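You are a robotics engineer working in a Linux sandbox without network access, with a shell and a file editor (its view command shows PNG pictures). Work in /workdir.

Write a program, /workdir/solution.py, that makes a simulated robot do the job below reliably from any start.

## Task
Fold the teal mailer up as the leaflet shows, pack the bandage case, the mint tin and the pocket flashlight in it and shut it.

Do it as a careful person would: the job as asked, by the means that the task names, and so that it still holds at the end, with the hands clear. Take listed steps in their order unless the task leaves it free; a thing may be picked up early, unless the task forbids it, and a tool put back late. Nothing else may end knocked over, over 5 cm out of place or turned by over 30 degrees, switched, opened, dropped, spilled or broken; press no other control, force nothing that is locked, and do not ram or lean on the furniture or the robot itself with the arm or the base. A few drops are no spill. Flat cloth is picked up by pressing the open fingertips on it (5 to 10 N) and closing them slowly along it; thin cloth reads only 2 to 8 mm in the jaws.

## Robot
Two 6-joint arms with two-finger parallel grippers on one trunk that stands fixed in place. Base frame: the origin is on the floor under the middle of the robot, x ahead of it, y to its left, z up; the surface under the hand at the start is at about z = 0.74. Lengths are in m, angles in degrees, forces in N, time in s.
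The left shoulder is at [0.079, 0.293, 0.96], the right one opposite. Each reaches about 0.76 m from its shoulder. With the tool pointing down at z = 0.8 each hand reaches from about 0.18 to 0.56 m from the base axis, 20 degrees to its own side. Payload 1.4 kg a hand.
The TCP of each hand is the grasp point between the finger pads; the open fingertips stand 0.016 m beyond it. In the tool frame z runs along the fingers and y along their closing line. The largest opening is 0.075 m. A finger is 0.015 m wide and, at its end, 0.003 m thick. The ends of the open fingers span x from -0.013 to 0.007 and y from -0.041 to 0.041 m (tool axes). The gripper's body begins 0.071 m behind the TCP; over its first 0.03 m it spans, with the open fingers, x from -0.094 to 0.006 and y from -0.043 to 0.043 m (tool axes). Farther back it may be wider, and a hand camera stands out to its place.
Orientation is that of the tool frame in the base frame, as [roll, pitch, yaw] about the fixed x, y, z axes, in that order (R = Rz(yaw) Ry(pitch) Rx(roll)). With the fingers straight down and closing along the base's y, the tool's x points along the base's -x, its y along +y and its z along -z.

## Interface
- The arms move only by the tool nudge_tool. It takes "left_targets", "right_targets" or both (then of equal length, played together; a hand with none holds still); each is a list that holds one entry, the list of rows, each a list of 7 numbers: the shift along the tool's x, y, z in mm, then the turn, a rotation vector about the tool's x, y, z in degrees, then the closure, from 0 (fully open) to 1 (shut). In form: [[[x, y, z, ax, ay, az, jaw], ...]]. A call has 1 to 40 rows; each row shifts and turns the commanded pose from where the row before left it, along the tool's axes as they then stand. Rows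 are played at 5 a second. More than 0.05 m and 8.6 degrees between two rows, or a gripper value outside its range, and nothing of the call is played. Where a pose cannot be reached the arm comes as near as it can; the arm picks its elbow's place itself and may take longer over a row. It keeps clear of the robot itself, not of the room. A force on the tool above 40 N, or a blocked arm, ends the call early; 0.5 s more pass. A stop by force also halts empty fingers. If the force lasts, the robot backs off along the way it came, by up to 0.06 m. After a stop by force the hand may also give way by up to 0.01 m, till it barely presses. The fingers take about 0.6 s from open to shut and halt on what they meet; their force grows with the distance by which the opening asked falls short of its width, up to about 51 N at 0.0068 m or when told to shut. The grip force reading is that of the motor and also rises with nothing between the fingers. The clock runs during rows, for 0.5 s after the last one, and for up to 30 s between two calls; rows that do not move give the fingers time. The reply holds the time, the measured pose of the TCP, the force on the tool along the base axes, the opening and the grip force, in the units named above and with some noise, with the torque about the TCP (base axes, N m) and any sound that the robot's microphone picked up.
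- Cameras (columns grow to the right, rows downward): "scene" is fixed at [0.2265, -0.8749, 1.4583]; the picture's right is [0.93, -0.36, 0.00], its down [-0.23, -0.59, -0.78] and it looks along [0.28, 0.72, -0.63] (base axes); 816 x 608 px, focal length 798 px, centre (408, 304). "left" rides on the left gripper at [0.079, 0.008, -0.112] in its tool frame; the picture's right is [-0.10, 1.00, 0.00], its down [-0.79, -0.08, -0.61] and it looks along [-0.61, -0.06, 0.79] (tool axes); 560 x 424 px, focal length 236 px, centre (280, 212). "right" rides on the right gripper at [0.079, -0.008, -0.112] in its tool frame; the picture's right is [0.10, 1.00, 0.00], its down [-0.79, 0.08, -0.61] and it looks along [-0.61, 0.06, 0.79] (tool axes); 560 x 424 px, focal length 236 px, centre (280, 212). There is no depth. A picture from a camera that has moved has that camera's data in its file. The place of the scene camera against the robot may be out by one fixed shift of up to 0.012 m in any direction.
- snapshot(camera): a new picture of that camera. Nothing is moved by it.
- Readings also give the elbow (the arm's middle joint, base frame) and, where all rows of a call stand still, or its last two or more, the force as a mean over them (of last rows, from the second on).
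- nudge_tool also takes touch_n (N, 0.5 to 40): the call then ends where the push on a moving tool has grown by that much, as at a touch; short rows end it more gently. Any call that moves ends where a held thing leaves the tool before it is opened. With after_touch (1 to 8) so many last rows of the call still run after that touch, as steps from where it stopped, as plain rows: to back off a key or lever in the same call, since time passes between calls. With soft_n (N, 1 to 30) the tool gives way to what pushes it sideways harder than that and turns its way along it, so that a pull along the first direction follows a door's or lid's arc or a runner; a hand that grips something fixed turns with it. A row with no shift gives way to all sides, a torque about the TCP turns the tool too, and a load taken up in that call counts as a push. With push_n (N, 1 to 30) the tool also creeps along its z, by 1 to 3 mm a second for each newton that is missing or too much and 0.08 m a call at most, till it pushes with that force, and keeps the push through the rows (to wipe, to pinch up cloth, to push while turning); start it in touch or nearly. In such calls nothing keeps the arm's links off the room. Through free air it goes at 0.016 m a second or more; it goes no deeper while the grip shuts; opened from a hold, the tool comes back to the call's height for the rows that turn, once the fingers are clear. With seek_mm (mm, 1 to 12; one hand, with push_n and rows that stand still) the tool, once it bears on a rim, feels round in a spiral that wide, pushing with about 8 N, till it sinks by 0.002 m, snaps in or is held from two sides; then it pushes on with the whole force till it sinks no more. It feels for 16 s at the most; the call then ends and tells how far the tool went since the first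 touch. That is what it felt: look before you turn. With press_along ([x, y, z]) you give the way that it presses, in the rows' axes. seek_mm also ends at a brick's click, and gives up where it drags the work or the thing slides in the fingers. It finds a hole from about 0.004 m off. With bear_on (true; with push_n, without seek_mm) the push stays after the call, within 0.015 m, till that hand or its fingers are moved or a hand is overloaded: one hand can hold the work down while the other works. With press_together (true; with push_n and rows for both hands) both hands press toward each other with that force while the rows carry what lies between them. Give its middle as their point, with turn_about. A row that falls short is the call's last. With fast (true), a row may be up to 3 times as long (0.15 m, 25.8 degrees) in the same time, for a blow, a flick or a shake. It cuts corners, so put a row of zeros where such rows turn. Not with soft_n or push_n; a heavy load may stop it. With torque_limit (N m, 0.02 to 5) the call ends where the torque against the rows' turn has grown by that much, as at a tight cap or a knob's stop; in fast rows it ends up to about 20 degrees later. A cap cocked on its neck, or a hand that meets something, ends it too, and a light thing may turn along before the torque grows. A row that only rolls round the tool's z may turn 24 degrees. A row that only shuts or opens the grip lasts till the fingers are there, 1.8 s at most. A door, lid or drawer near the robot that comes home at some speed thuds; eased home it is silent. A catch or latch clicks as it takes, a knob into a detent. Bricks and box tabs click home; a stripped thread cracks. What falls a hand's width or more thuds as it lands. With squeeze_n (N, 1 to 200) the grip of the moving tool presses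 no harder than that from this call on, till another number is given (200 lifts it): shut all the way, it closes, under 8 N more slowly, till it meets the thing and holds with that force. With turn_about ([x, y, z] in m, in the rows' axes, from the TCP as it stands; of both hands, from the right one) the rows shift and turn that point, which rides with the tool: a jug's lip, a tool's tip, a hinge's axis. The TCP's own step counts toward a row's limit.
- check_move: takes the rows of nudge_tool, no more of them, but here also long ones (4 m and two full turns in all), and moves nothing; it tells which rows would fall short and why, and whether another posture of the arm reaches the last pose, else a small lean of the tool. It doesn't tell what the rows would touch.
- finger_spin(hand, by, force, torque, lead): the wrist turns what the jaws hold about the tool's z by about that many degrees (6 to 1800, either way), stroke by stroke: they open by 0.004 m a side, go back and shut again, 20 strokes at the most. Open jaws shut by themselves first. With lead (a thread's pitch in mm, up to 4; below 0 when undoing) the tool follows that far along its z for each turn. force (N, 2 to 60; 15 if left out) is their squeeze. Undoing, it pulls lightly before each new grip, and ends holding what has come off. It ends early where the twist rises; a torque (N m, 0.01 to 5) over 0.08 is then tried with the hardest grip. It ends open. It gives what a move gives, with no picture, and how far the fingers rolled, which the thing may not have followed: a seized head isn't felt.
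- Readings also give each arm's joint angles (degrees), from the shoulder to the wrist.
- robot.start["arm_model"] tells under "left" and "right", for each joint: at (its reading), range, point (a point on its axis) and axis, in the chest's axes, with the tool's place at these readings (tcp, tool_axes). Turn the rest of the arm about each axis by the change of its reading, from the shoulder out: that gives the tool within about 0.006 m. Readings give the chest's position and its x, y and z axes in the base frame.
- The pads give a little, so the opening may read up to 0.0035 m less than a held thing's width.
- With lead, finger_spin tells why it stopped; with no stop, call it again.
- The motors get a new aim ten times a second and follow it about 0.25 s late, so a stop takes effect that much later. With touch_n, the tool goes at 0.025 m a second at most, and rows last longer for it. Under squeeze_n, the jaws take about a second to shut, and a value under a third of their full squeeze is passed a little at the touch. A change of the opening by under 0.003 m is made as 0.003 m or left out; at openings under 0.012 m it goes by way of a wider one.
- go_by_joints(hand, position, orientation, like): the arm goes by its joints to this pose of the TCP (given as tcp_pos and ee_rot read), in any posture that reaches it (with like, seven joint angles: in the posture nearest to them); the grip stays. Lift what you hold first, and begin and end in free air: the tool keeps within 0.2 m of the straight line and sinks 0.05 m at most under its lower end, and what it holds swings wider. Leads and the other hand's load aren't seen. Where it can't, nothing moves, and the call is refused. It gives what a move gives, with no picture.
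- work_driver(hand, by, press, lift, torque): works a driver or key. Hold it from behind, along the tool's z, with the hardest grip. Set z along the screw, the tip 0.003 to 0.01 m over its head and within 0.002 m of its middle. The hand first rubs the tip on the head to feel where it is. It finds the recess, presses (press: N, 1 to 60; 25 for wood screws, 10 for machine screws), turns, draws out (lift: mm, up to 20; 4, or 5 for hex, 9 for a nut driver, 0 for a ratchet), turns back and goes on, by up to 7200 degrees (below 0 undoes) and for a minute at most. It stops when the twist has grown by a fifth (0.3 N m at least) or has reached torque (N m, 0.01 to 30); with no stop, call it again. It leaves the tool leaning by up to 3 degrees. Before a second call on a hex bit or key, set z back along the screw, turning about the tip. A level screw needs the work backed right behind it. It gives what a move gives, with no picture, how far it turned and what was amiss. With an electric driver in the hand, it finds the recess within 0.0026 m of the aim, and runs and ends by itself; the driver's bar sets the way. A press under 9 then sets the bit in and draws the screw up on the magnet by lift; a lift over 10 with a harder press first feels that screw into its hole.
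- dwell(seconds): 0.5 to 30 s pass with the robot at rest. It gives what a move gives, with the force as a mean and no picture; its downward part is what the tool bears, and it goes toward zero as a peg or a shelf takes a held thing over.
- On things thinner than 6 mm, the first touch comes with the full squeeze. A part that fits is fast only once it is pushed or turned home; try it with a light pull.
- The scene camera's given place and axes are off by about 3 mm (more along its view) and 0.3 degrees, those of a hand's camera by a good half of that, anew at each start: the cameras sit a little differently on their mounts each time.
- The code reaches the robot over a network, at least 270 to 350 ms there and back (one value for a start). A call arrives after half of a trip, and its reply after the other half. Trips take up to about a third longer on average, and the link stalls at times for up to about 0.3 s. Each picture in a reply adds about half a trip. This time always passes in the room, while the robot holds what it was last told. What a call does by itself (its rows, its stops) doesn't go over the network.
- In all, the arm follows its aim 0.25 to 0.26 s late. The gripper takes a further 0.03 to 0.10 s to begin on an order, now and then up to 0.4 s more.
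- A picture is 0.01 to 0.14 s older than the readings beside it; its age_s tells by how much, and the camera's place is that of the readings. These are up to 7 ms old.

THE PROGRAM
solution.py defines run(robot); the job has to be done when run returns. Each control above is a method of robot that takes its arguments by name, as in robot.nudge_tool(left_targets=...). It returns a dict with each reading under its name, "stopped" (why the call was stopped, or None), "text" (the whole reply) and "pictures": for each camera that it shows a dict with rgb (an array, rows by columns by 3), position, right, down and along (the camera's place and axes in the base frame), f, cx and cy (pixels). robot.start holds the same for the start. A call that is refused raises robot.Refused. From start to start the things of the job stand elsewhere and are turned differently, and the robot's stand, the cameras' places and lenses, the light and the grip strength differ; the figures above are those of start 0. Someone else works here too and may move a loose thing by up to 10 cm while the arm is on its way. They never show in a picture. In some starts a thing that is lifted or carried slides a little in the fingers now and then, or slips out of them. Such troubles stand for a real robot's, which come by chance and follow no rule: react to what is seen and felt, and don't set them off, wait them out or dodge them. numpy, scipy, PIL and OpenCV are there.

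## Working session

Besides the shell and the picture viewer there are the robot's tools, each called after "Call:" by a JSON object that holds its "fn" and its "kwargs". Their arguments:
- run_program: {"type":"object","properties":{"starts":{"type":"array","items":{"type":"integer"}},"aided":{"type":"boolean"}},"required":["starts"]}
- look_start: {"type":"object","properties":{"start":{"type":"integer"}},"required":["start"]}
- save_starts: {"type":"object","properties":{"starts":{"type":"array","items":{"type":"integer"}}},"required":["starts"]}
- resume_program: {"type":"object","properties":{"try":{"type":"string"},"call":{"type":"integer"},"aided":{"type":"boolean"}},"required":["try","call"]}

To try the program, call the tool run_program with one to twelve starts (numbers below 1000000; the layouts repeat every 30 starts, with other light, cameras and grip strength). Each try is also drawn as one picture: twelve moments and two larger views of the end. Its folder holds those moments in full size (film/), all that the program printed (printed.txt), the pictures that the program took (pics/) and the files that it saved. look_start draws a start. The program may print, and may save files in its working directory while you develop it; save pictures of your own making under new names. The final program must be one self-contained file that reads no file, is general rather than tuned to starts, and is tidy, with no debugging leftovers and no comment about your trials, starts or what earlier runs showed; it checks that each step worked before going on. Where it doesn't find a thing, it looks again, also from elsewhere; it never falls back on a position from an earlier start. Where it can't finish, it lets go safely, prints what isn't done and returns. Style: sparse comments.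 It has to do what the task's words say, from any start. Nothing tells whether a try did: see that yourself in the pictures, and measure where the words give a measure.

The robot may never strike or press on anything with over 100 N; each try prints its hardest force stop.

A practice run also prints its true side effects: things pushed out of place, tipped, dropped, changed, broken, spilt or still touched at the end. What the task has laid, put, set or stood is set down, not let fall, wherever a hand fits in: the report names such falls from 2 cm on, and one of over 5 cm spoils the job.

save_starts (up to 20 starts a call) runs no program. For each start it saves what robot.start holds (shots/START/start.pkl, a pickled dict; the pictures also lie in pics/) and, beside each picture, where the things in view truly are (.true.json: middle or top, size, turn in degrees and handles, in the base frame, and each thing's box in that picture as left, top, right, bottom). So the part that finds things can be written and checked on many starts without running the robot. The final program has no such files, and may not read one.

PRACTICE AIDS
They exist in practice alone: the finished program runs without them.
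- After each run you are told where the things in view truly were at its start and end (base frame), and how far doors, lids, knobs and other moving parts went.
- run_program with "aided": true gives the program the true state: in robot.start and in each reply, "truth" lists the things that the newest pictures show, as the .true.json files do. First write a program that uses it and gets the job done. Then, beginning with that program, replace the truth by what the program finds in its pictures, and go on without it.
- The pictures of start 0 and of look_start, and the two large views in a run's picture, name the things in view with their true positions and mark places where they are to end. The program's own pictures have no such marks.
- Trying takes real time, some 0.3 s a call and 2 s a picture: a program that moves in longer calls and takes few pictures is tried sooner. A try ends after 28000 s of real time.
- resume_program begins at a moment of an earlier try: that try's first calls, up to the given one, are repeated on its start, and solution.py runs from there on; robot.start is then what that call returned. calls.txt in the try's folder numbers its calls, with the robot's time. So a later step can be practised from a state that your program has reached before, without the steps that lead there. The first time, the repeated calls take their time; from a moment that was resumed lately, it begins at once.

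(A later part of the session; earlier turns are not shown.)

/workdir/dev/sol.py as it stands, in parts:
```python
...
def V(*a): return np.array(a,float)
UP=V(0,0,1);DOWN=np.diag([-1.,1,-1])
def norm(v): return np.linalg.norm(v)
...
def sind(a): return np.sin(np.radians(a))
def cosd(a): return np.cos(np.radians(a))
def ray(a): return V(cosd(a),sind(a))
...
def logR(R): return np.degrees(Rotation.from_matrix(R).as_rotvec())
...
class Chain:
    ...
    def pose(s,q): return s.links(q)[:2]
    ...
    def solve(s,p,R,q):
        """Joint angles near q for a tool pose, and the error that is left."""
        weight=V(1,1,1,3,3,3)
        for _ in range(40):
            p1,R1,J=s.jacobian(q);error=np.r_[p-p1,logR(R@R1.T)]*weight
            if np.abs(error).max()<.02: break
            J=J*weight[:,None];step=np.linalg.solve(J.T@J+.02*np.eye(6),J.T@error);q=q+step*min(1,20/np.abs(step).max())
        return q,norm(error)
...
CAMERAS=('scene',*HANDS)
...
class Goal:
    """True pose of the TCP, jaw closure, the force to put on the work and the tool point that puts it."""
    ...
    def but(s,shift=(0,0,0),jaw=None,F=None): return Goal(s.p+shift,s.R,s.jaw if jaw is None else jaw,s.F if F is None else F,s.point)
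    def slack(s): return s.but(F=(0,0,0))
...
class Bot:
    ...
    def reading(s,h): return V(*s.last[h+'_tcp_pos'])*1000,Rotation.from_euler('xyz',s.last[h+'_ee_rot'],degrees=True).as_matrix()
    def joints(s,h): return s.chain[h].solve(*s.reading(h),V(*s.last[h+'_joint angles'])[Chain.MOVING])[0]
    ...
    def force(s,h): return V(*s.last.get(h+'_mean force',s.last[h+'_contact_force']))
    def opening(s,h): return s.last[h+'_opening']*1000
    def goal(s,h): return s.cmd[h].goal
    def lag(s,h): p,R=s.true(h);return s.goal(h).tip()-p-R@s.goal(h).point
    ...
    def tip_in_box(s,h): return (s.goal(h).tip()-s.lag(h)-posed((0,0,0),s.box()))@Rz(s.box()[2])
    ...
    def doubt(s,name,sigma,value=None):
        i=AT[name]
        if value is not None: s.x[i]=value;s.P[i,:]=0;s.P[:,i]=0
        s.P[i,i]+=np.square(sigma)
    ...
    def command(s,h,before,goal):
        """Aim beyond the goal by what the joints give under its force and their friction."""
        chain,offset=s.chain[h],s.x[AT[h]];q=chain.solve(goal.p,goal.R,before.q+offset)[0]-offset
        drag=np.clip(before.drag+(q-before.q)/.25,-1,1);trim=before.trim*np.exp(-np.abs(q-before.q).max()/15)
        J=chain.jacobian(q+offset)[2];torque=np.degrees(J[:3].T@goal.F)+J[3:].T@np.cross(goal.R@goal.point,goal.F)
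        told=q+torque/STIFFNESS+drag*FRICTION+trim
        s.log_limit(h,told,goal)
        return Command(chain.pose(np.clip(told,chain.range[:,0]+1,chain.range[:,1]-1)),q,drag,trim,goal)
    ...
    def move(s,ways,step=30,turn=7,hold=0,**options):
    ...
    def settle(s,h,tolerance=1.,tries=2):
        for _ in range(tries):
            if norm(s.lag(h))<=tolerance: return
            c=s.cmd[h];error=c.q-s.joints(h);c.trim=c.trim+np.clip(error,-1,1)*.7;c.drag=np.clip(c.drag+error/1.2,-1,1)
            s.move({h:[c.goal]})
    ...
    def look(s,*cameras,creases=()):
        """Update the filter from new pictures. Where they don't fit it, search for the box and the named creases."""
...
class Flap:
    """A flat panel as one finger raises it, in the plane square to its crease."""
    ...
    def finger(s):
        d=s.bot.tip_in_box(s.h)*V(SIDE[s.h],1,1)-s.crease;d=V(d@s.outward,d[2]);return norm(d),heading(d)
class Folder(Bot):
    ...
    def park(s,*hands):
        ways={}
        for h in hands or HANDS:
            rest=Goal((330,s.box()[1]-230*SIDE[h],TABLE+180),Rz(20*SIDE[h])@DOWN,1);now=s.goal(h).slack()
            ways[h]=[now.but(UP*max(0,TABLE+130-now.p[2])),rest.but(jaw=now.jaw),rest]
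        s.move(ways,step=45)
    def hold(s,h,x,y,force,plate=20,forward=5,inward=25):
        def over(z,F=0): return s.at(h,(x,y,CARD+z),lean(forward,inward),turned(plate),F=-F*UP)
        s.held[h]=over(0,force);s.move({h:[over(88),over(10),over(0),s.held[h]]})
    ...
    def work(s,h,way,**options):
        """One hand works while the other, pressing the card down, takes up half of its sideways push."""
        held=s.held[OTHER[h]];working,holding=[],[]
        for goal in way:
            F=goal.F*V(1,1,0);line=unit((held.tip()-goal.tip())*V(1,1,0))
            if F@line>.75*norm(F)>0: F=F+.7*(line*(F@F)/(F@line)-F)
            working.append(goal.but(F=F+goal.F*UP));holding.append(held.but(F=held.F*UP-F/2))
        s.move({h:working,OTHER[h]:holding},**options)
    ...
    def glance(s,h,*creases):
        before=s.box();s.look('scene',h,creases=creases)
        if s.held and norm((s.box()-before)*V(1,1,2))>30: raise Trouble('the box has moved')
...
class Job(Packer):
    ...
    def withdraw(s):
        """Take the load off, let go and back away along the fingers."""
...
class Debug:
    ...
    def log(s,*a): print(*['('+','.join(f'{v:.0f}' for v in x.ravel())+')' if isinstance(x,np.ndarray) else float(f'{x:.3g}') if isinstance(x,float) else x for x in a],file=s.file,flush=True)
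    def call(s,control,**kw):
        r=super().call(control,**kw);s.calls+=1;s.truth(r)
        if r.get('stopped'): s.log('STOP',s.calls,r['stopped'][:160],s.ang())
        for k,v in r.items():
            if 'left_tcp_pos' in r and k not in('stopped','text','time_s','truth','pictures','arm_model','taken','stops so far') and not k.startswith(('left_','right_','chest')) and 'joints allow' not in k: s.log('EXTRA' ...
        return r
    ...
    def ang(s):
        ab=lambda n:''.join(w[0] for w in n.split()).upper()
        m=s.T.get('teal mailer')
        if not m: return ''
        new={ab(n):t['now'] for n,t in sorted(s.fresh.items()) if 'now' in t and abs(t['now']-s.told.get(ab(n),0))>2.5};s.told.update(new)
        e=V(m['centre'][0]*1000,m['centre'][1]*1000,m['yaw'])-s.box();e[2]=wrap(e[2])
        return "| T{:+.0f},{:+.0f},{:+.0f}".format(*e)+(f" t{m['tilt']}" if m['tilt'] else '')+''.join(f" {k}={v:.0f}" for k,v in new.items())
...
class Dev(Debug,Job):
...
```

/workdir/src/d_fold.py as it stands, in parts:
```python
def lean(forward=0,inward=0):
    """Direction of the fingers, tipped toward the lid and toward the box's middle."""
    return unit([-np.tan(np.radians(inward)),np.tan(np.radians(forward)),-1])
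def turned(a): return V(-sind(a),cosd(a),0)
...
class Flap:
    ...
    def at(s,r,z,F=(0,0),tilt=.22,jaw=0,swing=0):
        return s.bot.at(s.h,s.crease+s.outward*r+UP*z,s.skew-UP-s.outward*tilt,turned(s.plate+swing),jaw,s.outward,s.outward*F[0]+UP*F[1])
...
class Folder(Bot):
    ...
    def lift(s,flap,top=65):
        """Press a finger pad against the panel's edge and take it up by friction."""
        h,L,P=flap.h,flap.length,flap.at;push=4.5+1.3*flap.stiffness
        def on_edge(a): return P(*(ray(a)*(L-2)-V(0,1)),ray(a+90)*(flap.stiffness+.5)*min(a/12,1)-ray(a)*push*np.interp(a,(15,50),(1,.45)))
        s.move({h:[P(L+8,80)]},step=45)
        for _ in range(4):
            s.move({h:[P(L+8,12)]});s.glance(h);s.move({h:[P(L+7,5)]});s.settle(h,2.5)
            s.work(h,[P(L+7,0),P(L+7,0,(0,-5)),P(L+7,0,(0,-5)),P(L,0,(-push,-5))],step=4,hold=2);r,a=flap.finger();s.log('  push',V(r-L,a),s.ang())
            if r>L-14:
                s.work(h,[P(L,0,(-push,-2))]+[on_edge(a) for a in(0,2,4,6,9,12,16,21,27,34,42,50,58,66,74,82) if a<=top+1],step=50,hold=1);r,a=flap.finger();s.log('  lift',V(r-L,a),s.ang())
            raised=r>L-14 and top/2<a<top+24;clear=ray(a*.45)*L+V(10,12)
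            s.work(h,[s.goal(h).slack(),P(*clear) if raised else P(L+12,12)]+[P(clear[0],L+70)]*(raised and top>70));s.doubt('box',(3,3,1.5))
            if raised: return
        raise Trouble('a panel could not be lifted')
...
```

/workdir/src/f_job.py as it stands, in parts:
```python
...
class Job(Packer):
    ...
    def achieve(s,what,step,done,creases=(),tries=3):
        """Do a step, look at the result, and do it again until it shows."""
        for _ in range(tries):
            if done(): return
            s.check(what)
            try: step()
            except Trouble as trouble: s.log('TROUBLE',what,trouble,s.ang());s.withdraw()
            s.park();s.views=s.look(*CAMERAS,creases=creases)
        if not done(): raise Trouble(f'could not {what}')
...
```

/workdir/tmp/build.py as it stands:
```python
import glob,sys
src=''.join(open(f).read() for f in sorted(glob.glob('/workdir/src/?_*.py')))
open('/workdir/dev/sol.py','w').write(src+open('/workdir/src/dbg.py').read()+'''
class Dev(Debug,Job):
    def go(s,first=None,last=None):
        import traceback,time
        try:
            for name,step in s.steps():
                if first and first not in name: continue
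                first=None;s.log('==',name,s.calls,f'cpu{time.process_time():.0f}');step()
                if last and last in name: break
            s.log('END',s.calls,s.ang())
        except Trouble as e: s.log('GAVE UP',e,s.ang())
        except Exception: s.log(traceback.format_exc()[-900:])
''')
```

```bash
cd /workdir; sed -i 's/\*(raised and top>70)/*bool(raised and top>70)/' src/d_fold.py; python3 tmp/build.py; cat > solution.py <<'E'
import sys; sys.path.insert(0,'/workdir/dev')
from sol import *
def run(robot):
    s=Dev(robot,'/workdir/runs/060_start31/ck_083.pkl');h='left'
    for inward,fwd,plate,x,y in((36,-12,55,0,37),(20,0,20,0,37),(0,0,0,60,0),(45,0,20,60,0),(20,-25,20,60,0),(10,35,0,60,0)):
        def over(z,F=0): return s.at(h,(x,y,CARD+z),lean(fwd,inward),turned(plate),F=-F*UP)
        s.move({h:[over(80),over(10),over(0),over(0,8)]});out=[]
        try:
            for F in range(12,41,4):
                g=over(0,F);c=s.command(h,s.cmd[h],g);s.move({h:[g]},hold=2)
                out.append(f"F{F} f{s.force(h)[2]:.0f} dp{norm(c.pose[0]-s.reading(h)[0]):.0f} dR{norm(logR(c.pose[1].T@s.reading(h)[1])):.0f} dq{np.round(s.chain[h].solve(*c.pose,c.q)[0]-s.joints(h)).astype(int).tolist()} lag{s.lag(h).round().astype(int).tolist()}".replace(', ',','))
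        except Trouble as e: out.append(f'-> {F} '+str(e)[:90])
        s.log((inward,fwd),*out[-3:]);s.move({h:[s.goal(h).slack(),over(80)]})
E
sed -i "s/if r.get('stopped'): s.log('STOP',s.calls,r\['stopped'\]\[:160\],s.ang())/if r.get('stopped'): s.log('STOP',s.calls,r['stopped'][11:75])/; s/k.startswith(('left_','right_','chest'))/k.startswith(('left_','right_','chest','stopped'))/" src/dbg.py; sed -i "s/s.log('TROUBLE',what,trouble,s.ang())/s.log('TROUBLE',str(trouble)[:50],s.ang())/" src/f_job.py; python3 tmp/build.py
```

```text
(no output)
```

Call:
{"fn": "resume_program", "kwargs": {"try": "060_start31", "call": 83, "aided": true}}

```text
start 31: the program ran to its end; ended at 200 s after 48 calls; force stops 2, the hardest at 45 N; side effects: none; picture: runs/061_start31/film.png
truly, at the start (base frame, m): teal mailer middle [0.314, 0.168, 0.741], turned -92.0 degrees; bandage case middle [0.294, 0.521, 0.748], turned -12.0 degrees; teal mailer inside top [0.318, 0.167, 0.743], turned -92.0 degrees; mint tin middle [0.484, 0.387, 0.748], turned -33.0 degrees; pocket flashlight middle [0.208, -0.18, 0.748], turned 30.0 degrees; teal mailer right outer wall middle [0.308, 0.029, 0.741], turned to 0.0 degrees (shut 90.0, open 0.0); teal mailer right wall top middle [0.306, -0.01, 0.741], turned to 0.0 degrees (shut 90.0, open 0.0); teal mailer right front ear middle [0.213, 0.044, 0.741], turned to -0.0 degrees (shut 90.0, open 0.0); teal mailer left front ear middle [0.224, 0.299, 0.741], turned to -0.0 degrees (shut 90.0, open 0.0); teal mailer right inner wall middle [0.305, -0.048, 0.741], turned to 0.0 degrees (shut 90.0, open 0.0); teal mailer left wall top middle [0.322, 0.345, 0.741], turned to 0.0 degrees (shut 90.0, open 0.0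); teal mailer left inner wall middle [0.323, 0.383, 0.741], turned to 0.0 degrees (shut 90.0, open 0.0); teal mailer left outer wall middle [0.32, 0.306, 0.741], turned to 0.0 degrees (shut 90.0, open 0.0); teal mailer right back ear middle [0.404, 0.036, 0.741], turned to 0.0 degrees (shut 90.0, open 0.0); teal mailer front wall middle [0.217, 0.172, 0.741], turned to 0.0 degrees (shut 90.0, open 0.0); teal mailer left back ear middle [0.415, 0.291, 0.741], turned to 0.0 degrees (shut 90.0, open 0.0)
truly, at the end (base frame, m): teal mailer middle [0.414, 0.068, 0.742], turned -95.0 degrees; bandage case middle [0.327, 0.537, 0.748], turned 41.0 degrees; teal mailer inside top [0.418, 0.068, 0.743], turned -95.0 degrees; mint tin middle [0.484, 0.387, 0.748], turned -33.0 degrees; pocket flashlight middle [0.342, -0.391, 0.748], turned -18.0 degrees; teal mailer left outer wall middle [0.425, 0.207, 0.742], turned to -0.0 degrees (shut 90.0, open 0.0); teal mailer left front ear middle [0.329, 0.204, 0.742], turned to 0.0 degrees (shut 90.0, open 0.0); teal mailer front wall middle [0.317, 0.077, 0.742], turned to 0.1 degrees (shut 90.0, open 0.0); teal mailer left wall top middle [0.429, 0.246, 0.742], turned to 0.1 degrees (shut 90.0, open 0.0); teal mailer left back ear middle [0.52, 0.188, 0.742], turned to 0.2 degrees (shut 90.0, open 0.0); teal mailer back wall middle [0.51, 0.06, 0.742], turned to -0.0 degrees (shut 90.0, open 0.0); teal mailer left inner wall middle [0.432, 0.284, 0.742], turned to -0.0 degrees (shut 90.0, open 0.0); teal mailer right inner wall middle [0.395, -0.147, 0.742], turned to 0.0 degrees (shut 90.0, open 0.0); teal mailer right wall top middle [0.398, -0.109, 0.742], turned to 0.1 degrees (shut 90.0, open 0.0); teal mailer right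 front ear middle [0.307, -0.051, 0.742], turned to 0.0 degrees (shut 90.0, open 0.0); teal mailer right outer wall middle [0.402, -0.07, 0.742], turned to 0.0 degrees (shut 90.0, open 0.0)
truly, parts that move: teal mailer right outer wall turns from 90 (shut) to 0 (open) degrees: 0 at the start, 0 to 0 on the way, 0 at the end; teal mailer right wall top turns from 90 (shut) to 0 (open) degrees: 0 at the start, 0 to 0.1 on the way, 0.1 at the end; teal mailer right front ear turns from 90 (shut) to 0 (open) degrees: -0 at the start, -0 to -0 on the way, 0 at the end; teal mailer left front ear turns from 90 (shut) to 0 (open) degrees: -0 at the start, -0 to -0 on the way, 0 at the end; teal mailer right inner wall turns from 90 (shut) to 0 (open) degrees: 0 at the start, 0 to 0 on the way, 0 at the end; teal mailer left wall top turns from 90 (shut) to 0 (open) degrees: 0 at the start, 0 to 0.1 on the way, 0.1 at the end; teal mailer left inner wall turns from 90 (shut) to 0 (open) degrees: 0 at the start, 0 to 0 on the way, -0 at the end; teal mailer left outer wall turns from 90 (shut) to 0 (open) degrees: 0 at the start, 0 to 0.3 on the way, -0 at the end
```

```bash
cd /workdir; tmp/lg ''
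```

```text
STOP 91 row 3 (left hand): the arm was blocked (hand on something outsid
(36, -12) F28 f30 dp110 dR14 dq[0,10,3,-7,13,-4] lag[6,-5,4] F32 f32 dp121 dR16 dq[0,10,3,-8,15,-4] lag[8,-7,8] -> 36 stopped in row 3 (left hand): the arm was blocked (hand on something outside); the command
STOP 99 row 3 (left hand): the arm was blocked (hand on something outsid
(20, 0) F24 f29 dp89 dR11 dq[0,8,4,-2,5,-1] lag[-1,-9,5] F28 f31 dp99 dR12 dq[0,9,5,-3,6,-1] lag[0,-10,9] -> 32 stopped in row 3 (left hand): the arm was blocked (hand on something outside); the command
STOP 108 row 3 (left hand): the arm was blocked (hand on something outsid
(0, 0) F28 f31 dp68 dR4 dq[0,8,3,-6,0,0] lag[2,-10,8] F32 f35 dp77 dR5 dq[0,9,4,-7,0,0] lag[3,-10,8] -> 36 stopped in row 3 (left hand): the arm was blocked (hand on something outside); the command
STOP 116 row 3 (left hand): the force on the tool passed its limit at 45 
(45, 0) F24 f28 dp96 dR18 dq[0,6,4,-4,17,-5] lag[-5,-2,3] F28 f32 dp109 dR21 dq[0,7,5,-5,20,-6] lag[-4,-2,5] -> 32 stopped in row 3 (left hand): the force on the tool passed its limit at 45 N (the readings
LIMIT 117 left (14,63,49,88,62,-12) (425,129,822)
STOP 124 row 3 (left hand): the arm was blocked (hand on something outsid
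(20, -25) F24 f30 dp96 dR8 dq[0,8,2,-15,5,-3] lag[-14,-3,3] F28 f32 dp109 dR10 dq[0,9,3,-18,6,-4] lag[-14,-3,5] -> 32 stopped in row 3 (left hand): the arm was blocked (hand on something outside); the command
LIMIT 124 left (16,79,36,90,68,-11) (426,131,745)
STOP 130 row 3 (left hand): the force on the tool passed its limit at 41 
(10, 35) F16 f28 dp110 dR22 dq[1,3,2,17,0,3] lag[-14,-5,4] F20 f34 dp133 dR27 dq[1,4,3,19,0,2] lag[-13,-6,4] -> 24 stopped in row 3 (left hand): the force on the tool passed its limit at 41 N (the readings
```

```bash
cd /workdir
tmp/lg '/follow|^==|  down|  put|sight|look.*(stroke)/d' 060_start30 | grep -E 'push|lift|CK|poses' | head; cat > tmp/exp.py <<'E'
from sol import *
def fw(s): return f"{s.fresh.get('front wall',{}).get('now',-99):.0f}"
def trialA(s,press,push,tilt=.22):
    flap=Flap(s,'right',(35,-61.5),(0,-1),70.5,90,(-.3,0,0),3.5);h='right';L=70.5
    def P(*a,**k): return flap.at(*a,tilt=tilt,**k)
    def on_edge(a): return P(*(ray(a)*(L-2)-V(0,1)),ray(a+90)*4*min(a/12,1)-ray(a)*push)
    s.move({h:[P(L+8,12)]});s.glance(h);s.move({h:[P(L+7,5)]});s.settle(h,2.5)
    s.work(h,[P(L+7,0),P(L+7,0,(0,-press)),P(L+7,0,(0,-press)),P(L,0,(-push,-press)),P(L,0,(-push,-3))],step=4,hold=1);a=V(*flap.finger())-(L,0);f=s.force(h)
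    s.work(h,[on_edge(a) for a in(0,2,4,6,9)],step=50,hold=1);s.log('A',press,push,tilt,a,f,V(*flap.finger())-(L,0),'FW',fw(s))
    s.work(h,[on_edge(2),s.goal(h).slack().but(UP*-8),P(L+12,12)]);s.doubt('box',(3,3,1.5))
def trialB(s,top,squeeze=8,press=14,skew=0,X=0,edge=62):
    h='right'
    def P(a,up=0,jaw=0,F=0,share=0):
        g=s.at(h,(X,-61.5-edge-5+75,CARD+up),(-np.tan(np.radians(skew*min(1,.3+a/30))),-sind(a-2),-cosd(a-2)),(-1,0,0),0,(0,1,0),F=-F*UP)
        return Goal(g.p,g.R,jaw,g.F,g.point*V(1,1-2*share,1))
    s.move({h:[P(0,60),P(0,14)]});s.glance(h);s.move({h:[P(0,6)]});s.settle(h,1.5,3)
    s.move({h:[P(0),P(0,F=4,share=.5),P(0,F=press,share=.25)]},step=4,hold=1);t=s.tip_in_box(h)
    s.move({h:[P(0,jaw=.3,F=press,share=.2)]},hold=6,squeeze_n=squeeze);o=s.opening(h);gf=s.last[h+'_gripper_force']
    s.move({h:[P(a,jaw=.3,F=press,share=-.25*min(1,a/10)) for a in np.arange(0,top+1,3)]},hold=1);s.log('B',top,squeeze,press,t,o,gf,s.opening(h),'FW',fw(s),s.ang())
    s.move({h:[P(top*.3,jaw=.3,F=press/2),P(top*.3,jaw=0,F=2),P(top*.3,jaw=0),P(top*.3,40)]},squeeze_n=50);s.doubt('box',(3,3,1.5))
def tests(s):
    for k in((9,8,14),(9,6,12),(9,12,18),(9,8,14,25)):
        try: trialB(s,*k)
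        except Trouble as e: s.log('T',e);s.withdraw()
    s.park();s.look(*CAMERAS);s.hold('left',0,37,18,plate=55,inward=36,forward=-12)
    for k in((5,9),(8,9),(8,11),(8,7),(8,9,.1),(8,9,.4),(5,9)):
        try: trialA(s,*k)
        except Trouble as e: s.log('T',e);break
E
cp tmp/exp.py dev/exp.py; cat > solution.py <<'E'
import sys; sys.path.insert(0,'/workdir/dev')
from exp import *
def run(robot): tests(Dev(robot,'/workdir/runs/060_start31/ck_083.pkl'))
E
```

```text
poses 282.0 (435,0,-90) (385,0,-90)
CK 7 move the bandage case aside 8s
CK 22 move the pocket flashlight aside 36s
CK 40 place the blank 63s
CK 53 fold the front 79s
  push (-47,63) | T-6,+1,+0
    if s.angle('front')<22: s.lift(flap)
  File "/workdir/dev/sol.py", line 441, in lift
```

Call:
{"fn": "resume_program", "kwargs": {"try": "060_start31", "call": 83, "aided": true}}

```text
start 31: the program ran to its end; ended at 222 s after 68 calls; force stops 0; side effects: welcome box is still touched; welcome box front is still touched; picture: runs/062_start31/film.png
truly, at the start (base frame, m): teal mailer middle [0.314, 0.168, 0.741], turned -92.0 degrees; bandage case middle [0.294, 0.521, 0.748], turned -12.0 degrees; teal mailer inside top [0.318, 0.167, 0.743], turned -92.0 degrees; mint tin middle [0.484, 0.387, 0.748], turned -33.0 degrees; pocket flashlight middle [0.208, -0.18, 0.748], turned 30.0 degrees; teal mailer right outer wall middle [0.308, 0.029, 0.741], turned to 0.0 degrees (shut 90.0, open 0.0); teal mailer right wall top middle [0.306, -0.01, 0.741], turned to 0.0 degrees (shut 90.0, open 0.0); teal mailer right front ear middle [0.213, 0.044, 0.741], turned to -0.0 degrees (shut 90.0, open 0.0); teal mailer left front ear middle [0.224, 0.299, 0.741], turned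 to -0.0 degrees (shut 90.0, open 0.0); teal mailer right inner wall middle [0.305, -0.048, 0.741], turned to 0.0 degrees (shut 90.0, open 0.0); teal mailer left wall top middle [0.322, 0.345, 0.741], turned to 0.0 degrees (shut 90.0, open 0.0); teal mailer left inner wall middle [0.323, 0.383, 0.741], turned to 0.0 degrees (shut 90.0, open 0.0); teal mailer left outer wall middle [0.32, 0.306, 0.741], turned to 0.0 degrees (shut 90.0, open 0.0); teal mailer right back ear middle [0.404, 0.036, 0.741], turned to 0.0 degrees (shut 90.0, open 0.0); teal mailer front wall middle [0.217, 0.172, 0.741], turned to 0.0 degrees (shut 90.0, open 0.0); teal mailer left back ear middle [0.415, 0.291, 0.741], turned to 0.0 degrees (shut 90.0, open 0.0)
truly, at the end (base frame, m): teal mailer middle [0.413, 0.07, 0.741], turned -93.0 degrees; bandage case middle [0.327, 0.537, 0.748], turned 41.0 degrees; teal mailer inside top [0.417, 0.07, 0.743], turned -93.0 degrees; mint tin middle [0.484, 0.387, 0.748], turned -33.0 degrees; pocket flashlight middle [0.342, -0.391, 0.748], turned -18.0 degrees; teal mailer front wall middle [0.316, 0.076, 0.743], turned to 3.1 degrees (shut 90.0, open 0.0); teal mailer back wall middle [0.51, 0.065, 0.742], turned to 0.0 degrees (shut 90.0, open 0.0); teal mailer right front ear middle [0.31, -0.051, 0.743], turned to 0.0 degrees (shut 90.0, open 0.0); teal mailer left back ear middle [0.516, 0.192, 0.742], turned to 0.0 degrees (shut 90.0, open 0.0); teal mailer left outer wall middle [0.421, 0.209, 0.742], turned to 0.0 degrees (shut 90.0, open 0.0); teal mailer right outer wall middle [0.404, -0.068, 0.742], turned to 0.0 degrees (shut 90.0, open 0.0); teal mailer right back ear middle [0.501, -0.063, 0.742], turned to 0.0 degrees (shut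 90.0, open 0.0); teal mailer lid middle [0.605, 0.059, 0.742], turned to -0.0 degrees (shut 90.0, open 0.0); teal mailer left front ear middle [0.325, 0.203, 0.743], turned to 0.0 degrees (shut 90.0, open 0.0); teal mailer right wall top middle [0.402, -0.107, 0.742], turned to 0.1 degrees (shut 90.0, open 0.0); teal mailer left wall top middle [0.423, 0.248, 0.742], turned to 0.1 degrees (shut 90.0, open 0.0)
truly, parts that move: teal mailer right outer wall turns from 90 (shut) to 0 (open) degrees: 0 at the start, 0 to 0 on the way, 0 at the end; teal mailer right wall top turns from 90 (shut) to 0 (open) degrees: 0 at the start, 0 to 0.1 on the way, 0.1 at the end; teal mailer right front ear turns from 90 (shut) to 0 (open) degrees: -0 at the start, -0 to -0 on the way, 0 at the end; teal mailer left front ear turns from 90 (shut) to 0 (open) degrees: -0 at the start, -0 to -0 on the way, 0 at the end; teal mailer right inner wall turns from 90 (shut) to 0 (open) degrees: 0 at the start, 0 to 0 on the way, -0 at the end; teal mailer left wall top turns from 90 (shut) to 0 (open) degrees: 0 at the start, 0 to 0.1 on the way, 0.1 at the end; teal mailer left inner wall turns from 90 (shut) to 0 (open) degrees: 0 at the start, 0 to 0 on the way, 0 at the end; teal mailer left outer wall turns from 90 (shut) to 0 (open) degrees: 0 at the start, 0 to 0.1 on the way, 0 at the end
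```

```bash
cd /workdir; tmp/lg '/^look/d'
```

```text
B 9 8 14 (0,-75,-1) 66.5 10.5 66.1 FW 9 | T-13,+2,+1 FW=9
B 9 6 12 (2,-73,-0) 70.5 4.6 54.0 FW 1 | T-14,+2,+1
B 9 12 18 (-1,-75,-2) 69.3 9.6 67.4 FW 10 | T-14,+2,+1 FW=10
B 9 8 14 (1,-74,0) 70.3 5.2 54.1 FW 1 | T-14,+2,-0
A 5 9 0.22 (-4,0) (-9,-3,4) (-5,8) FW 6
A 8 9 0.22 (-2,0) (-11,-2,4) (-3,6) FW 5
EXTRA 151 right hand out of reach, approached as far as the arm can row 5 (row 5: the arm would meet the other arm; short by 0.007 m and 0.0 degrees)
T a pose is out of reach
```

```bash
cd /workdir; wc -l src/*; ls tmp dev
```

```text
   95 src/a_geo.py
  121 src/b_vis.py
  167 src/c_bot.py
  218 src/d_fold.py
   45 src/dbg.py
  115 src/e_items.py
  115 src/f_job.py
  876 total
dev:
__pycache__
core.py
exp.py
job.py
lib0.py
sol.py
vis.py

tmp:
a.png
build.py
cal1.pkl
cal1.py
cal2.py
exp.py
fake.py
geo.py
gv.py
gv2.py
job_hook.py
leaf.pkl
lg
log.txt
m0.png
m12.png
m18.png
m24.png
m6.png
mont.py
off.py
reach.py
rec.py
rect.py
rs
sheet.py
stiff.py
stiff2.py
sweep.pkl
t1.py
t2.py
t3.py
t4.py
top.py
```

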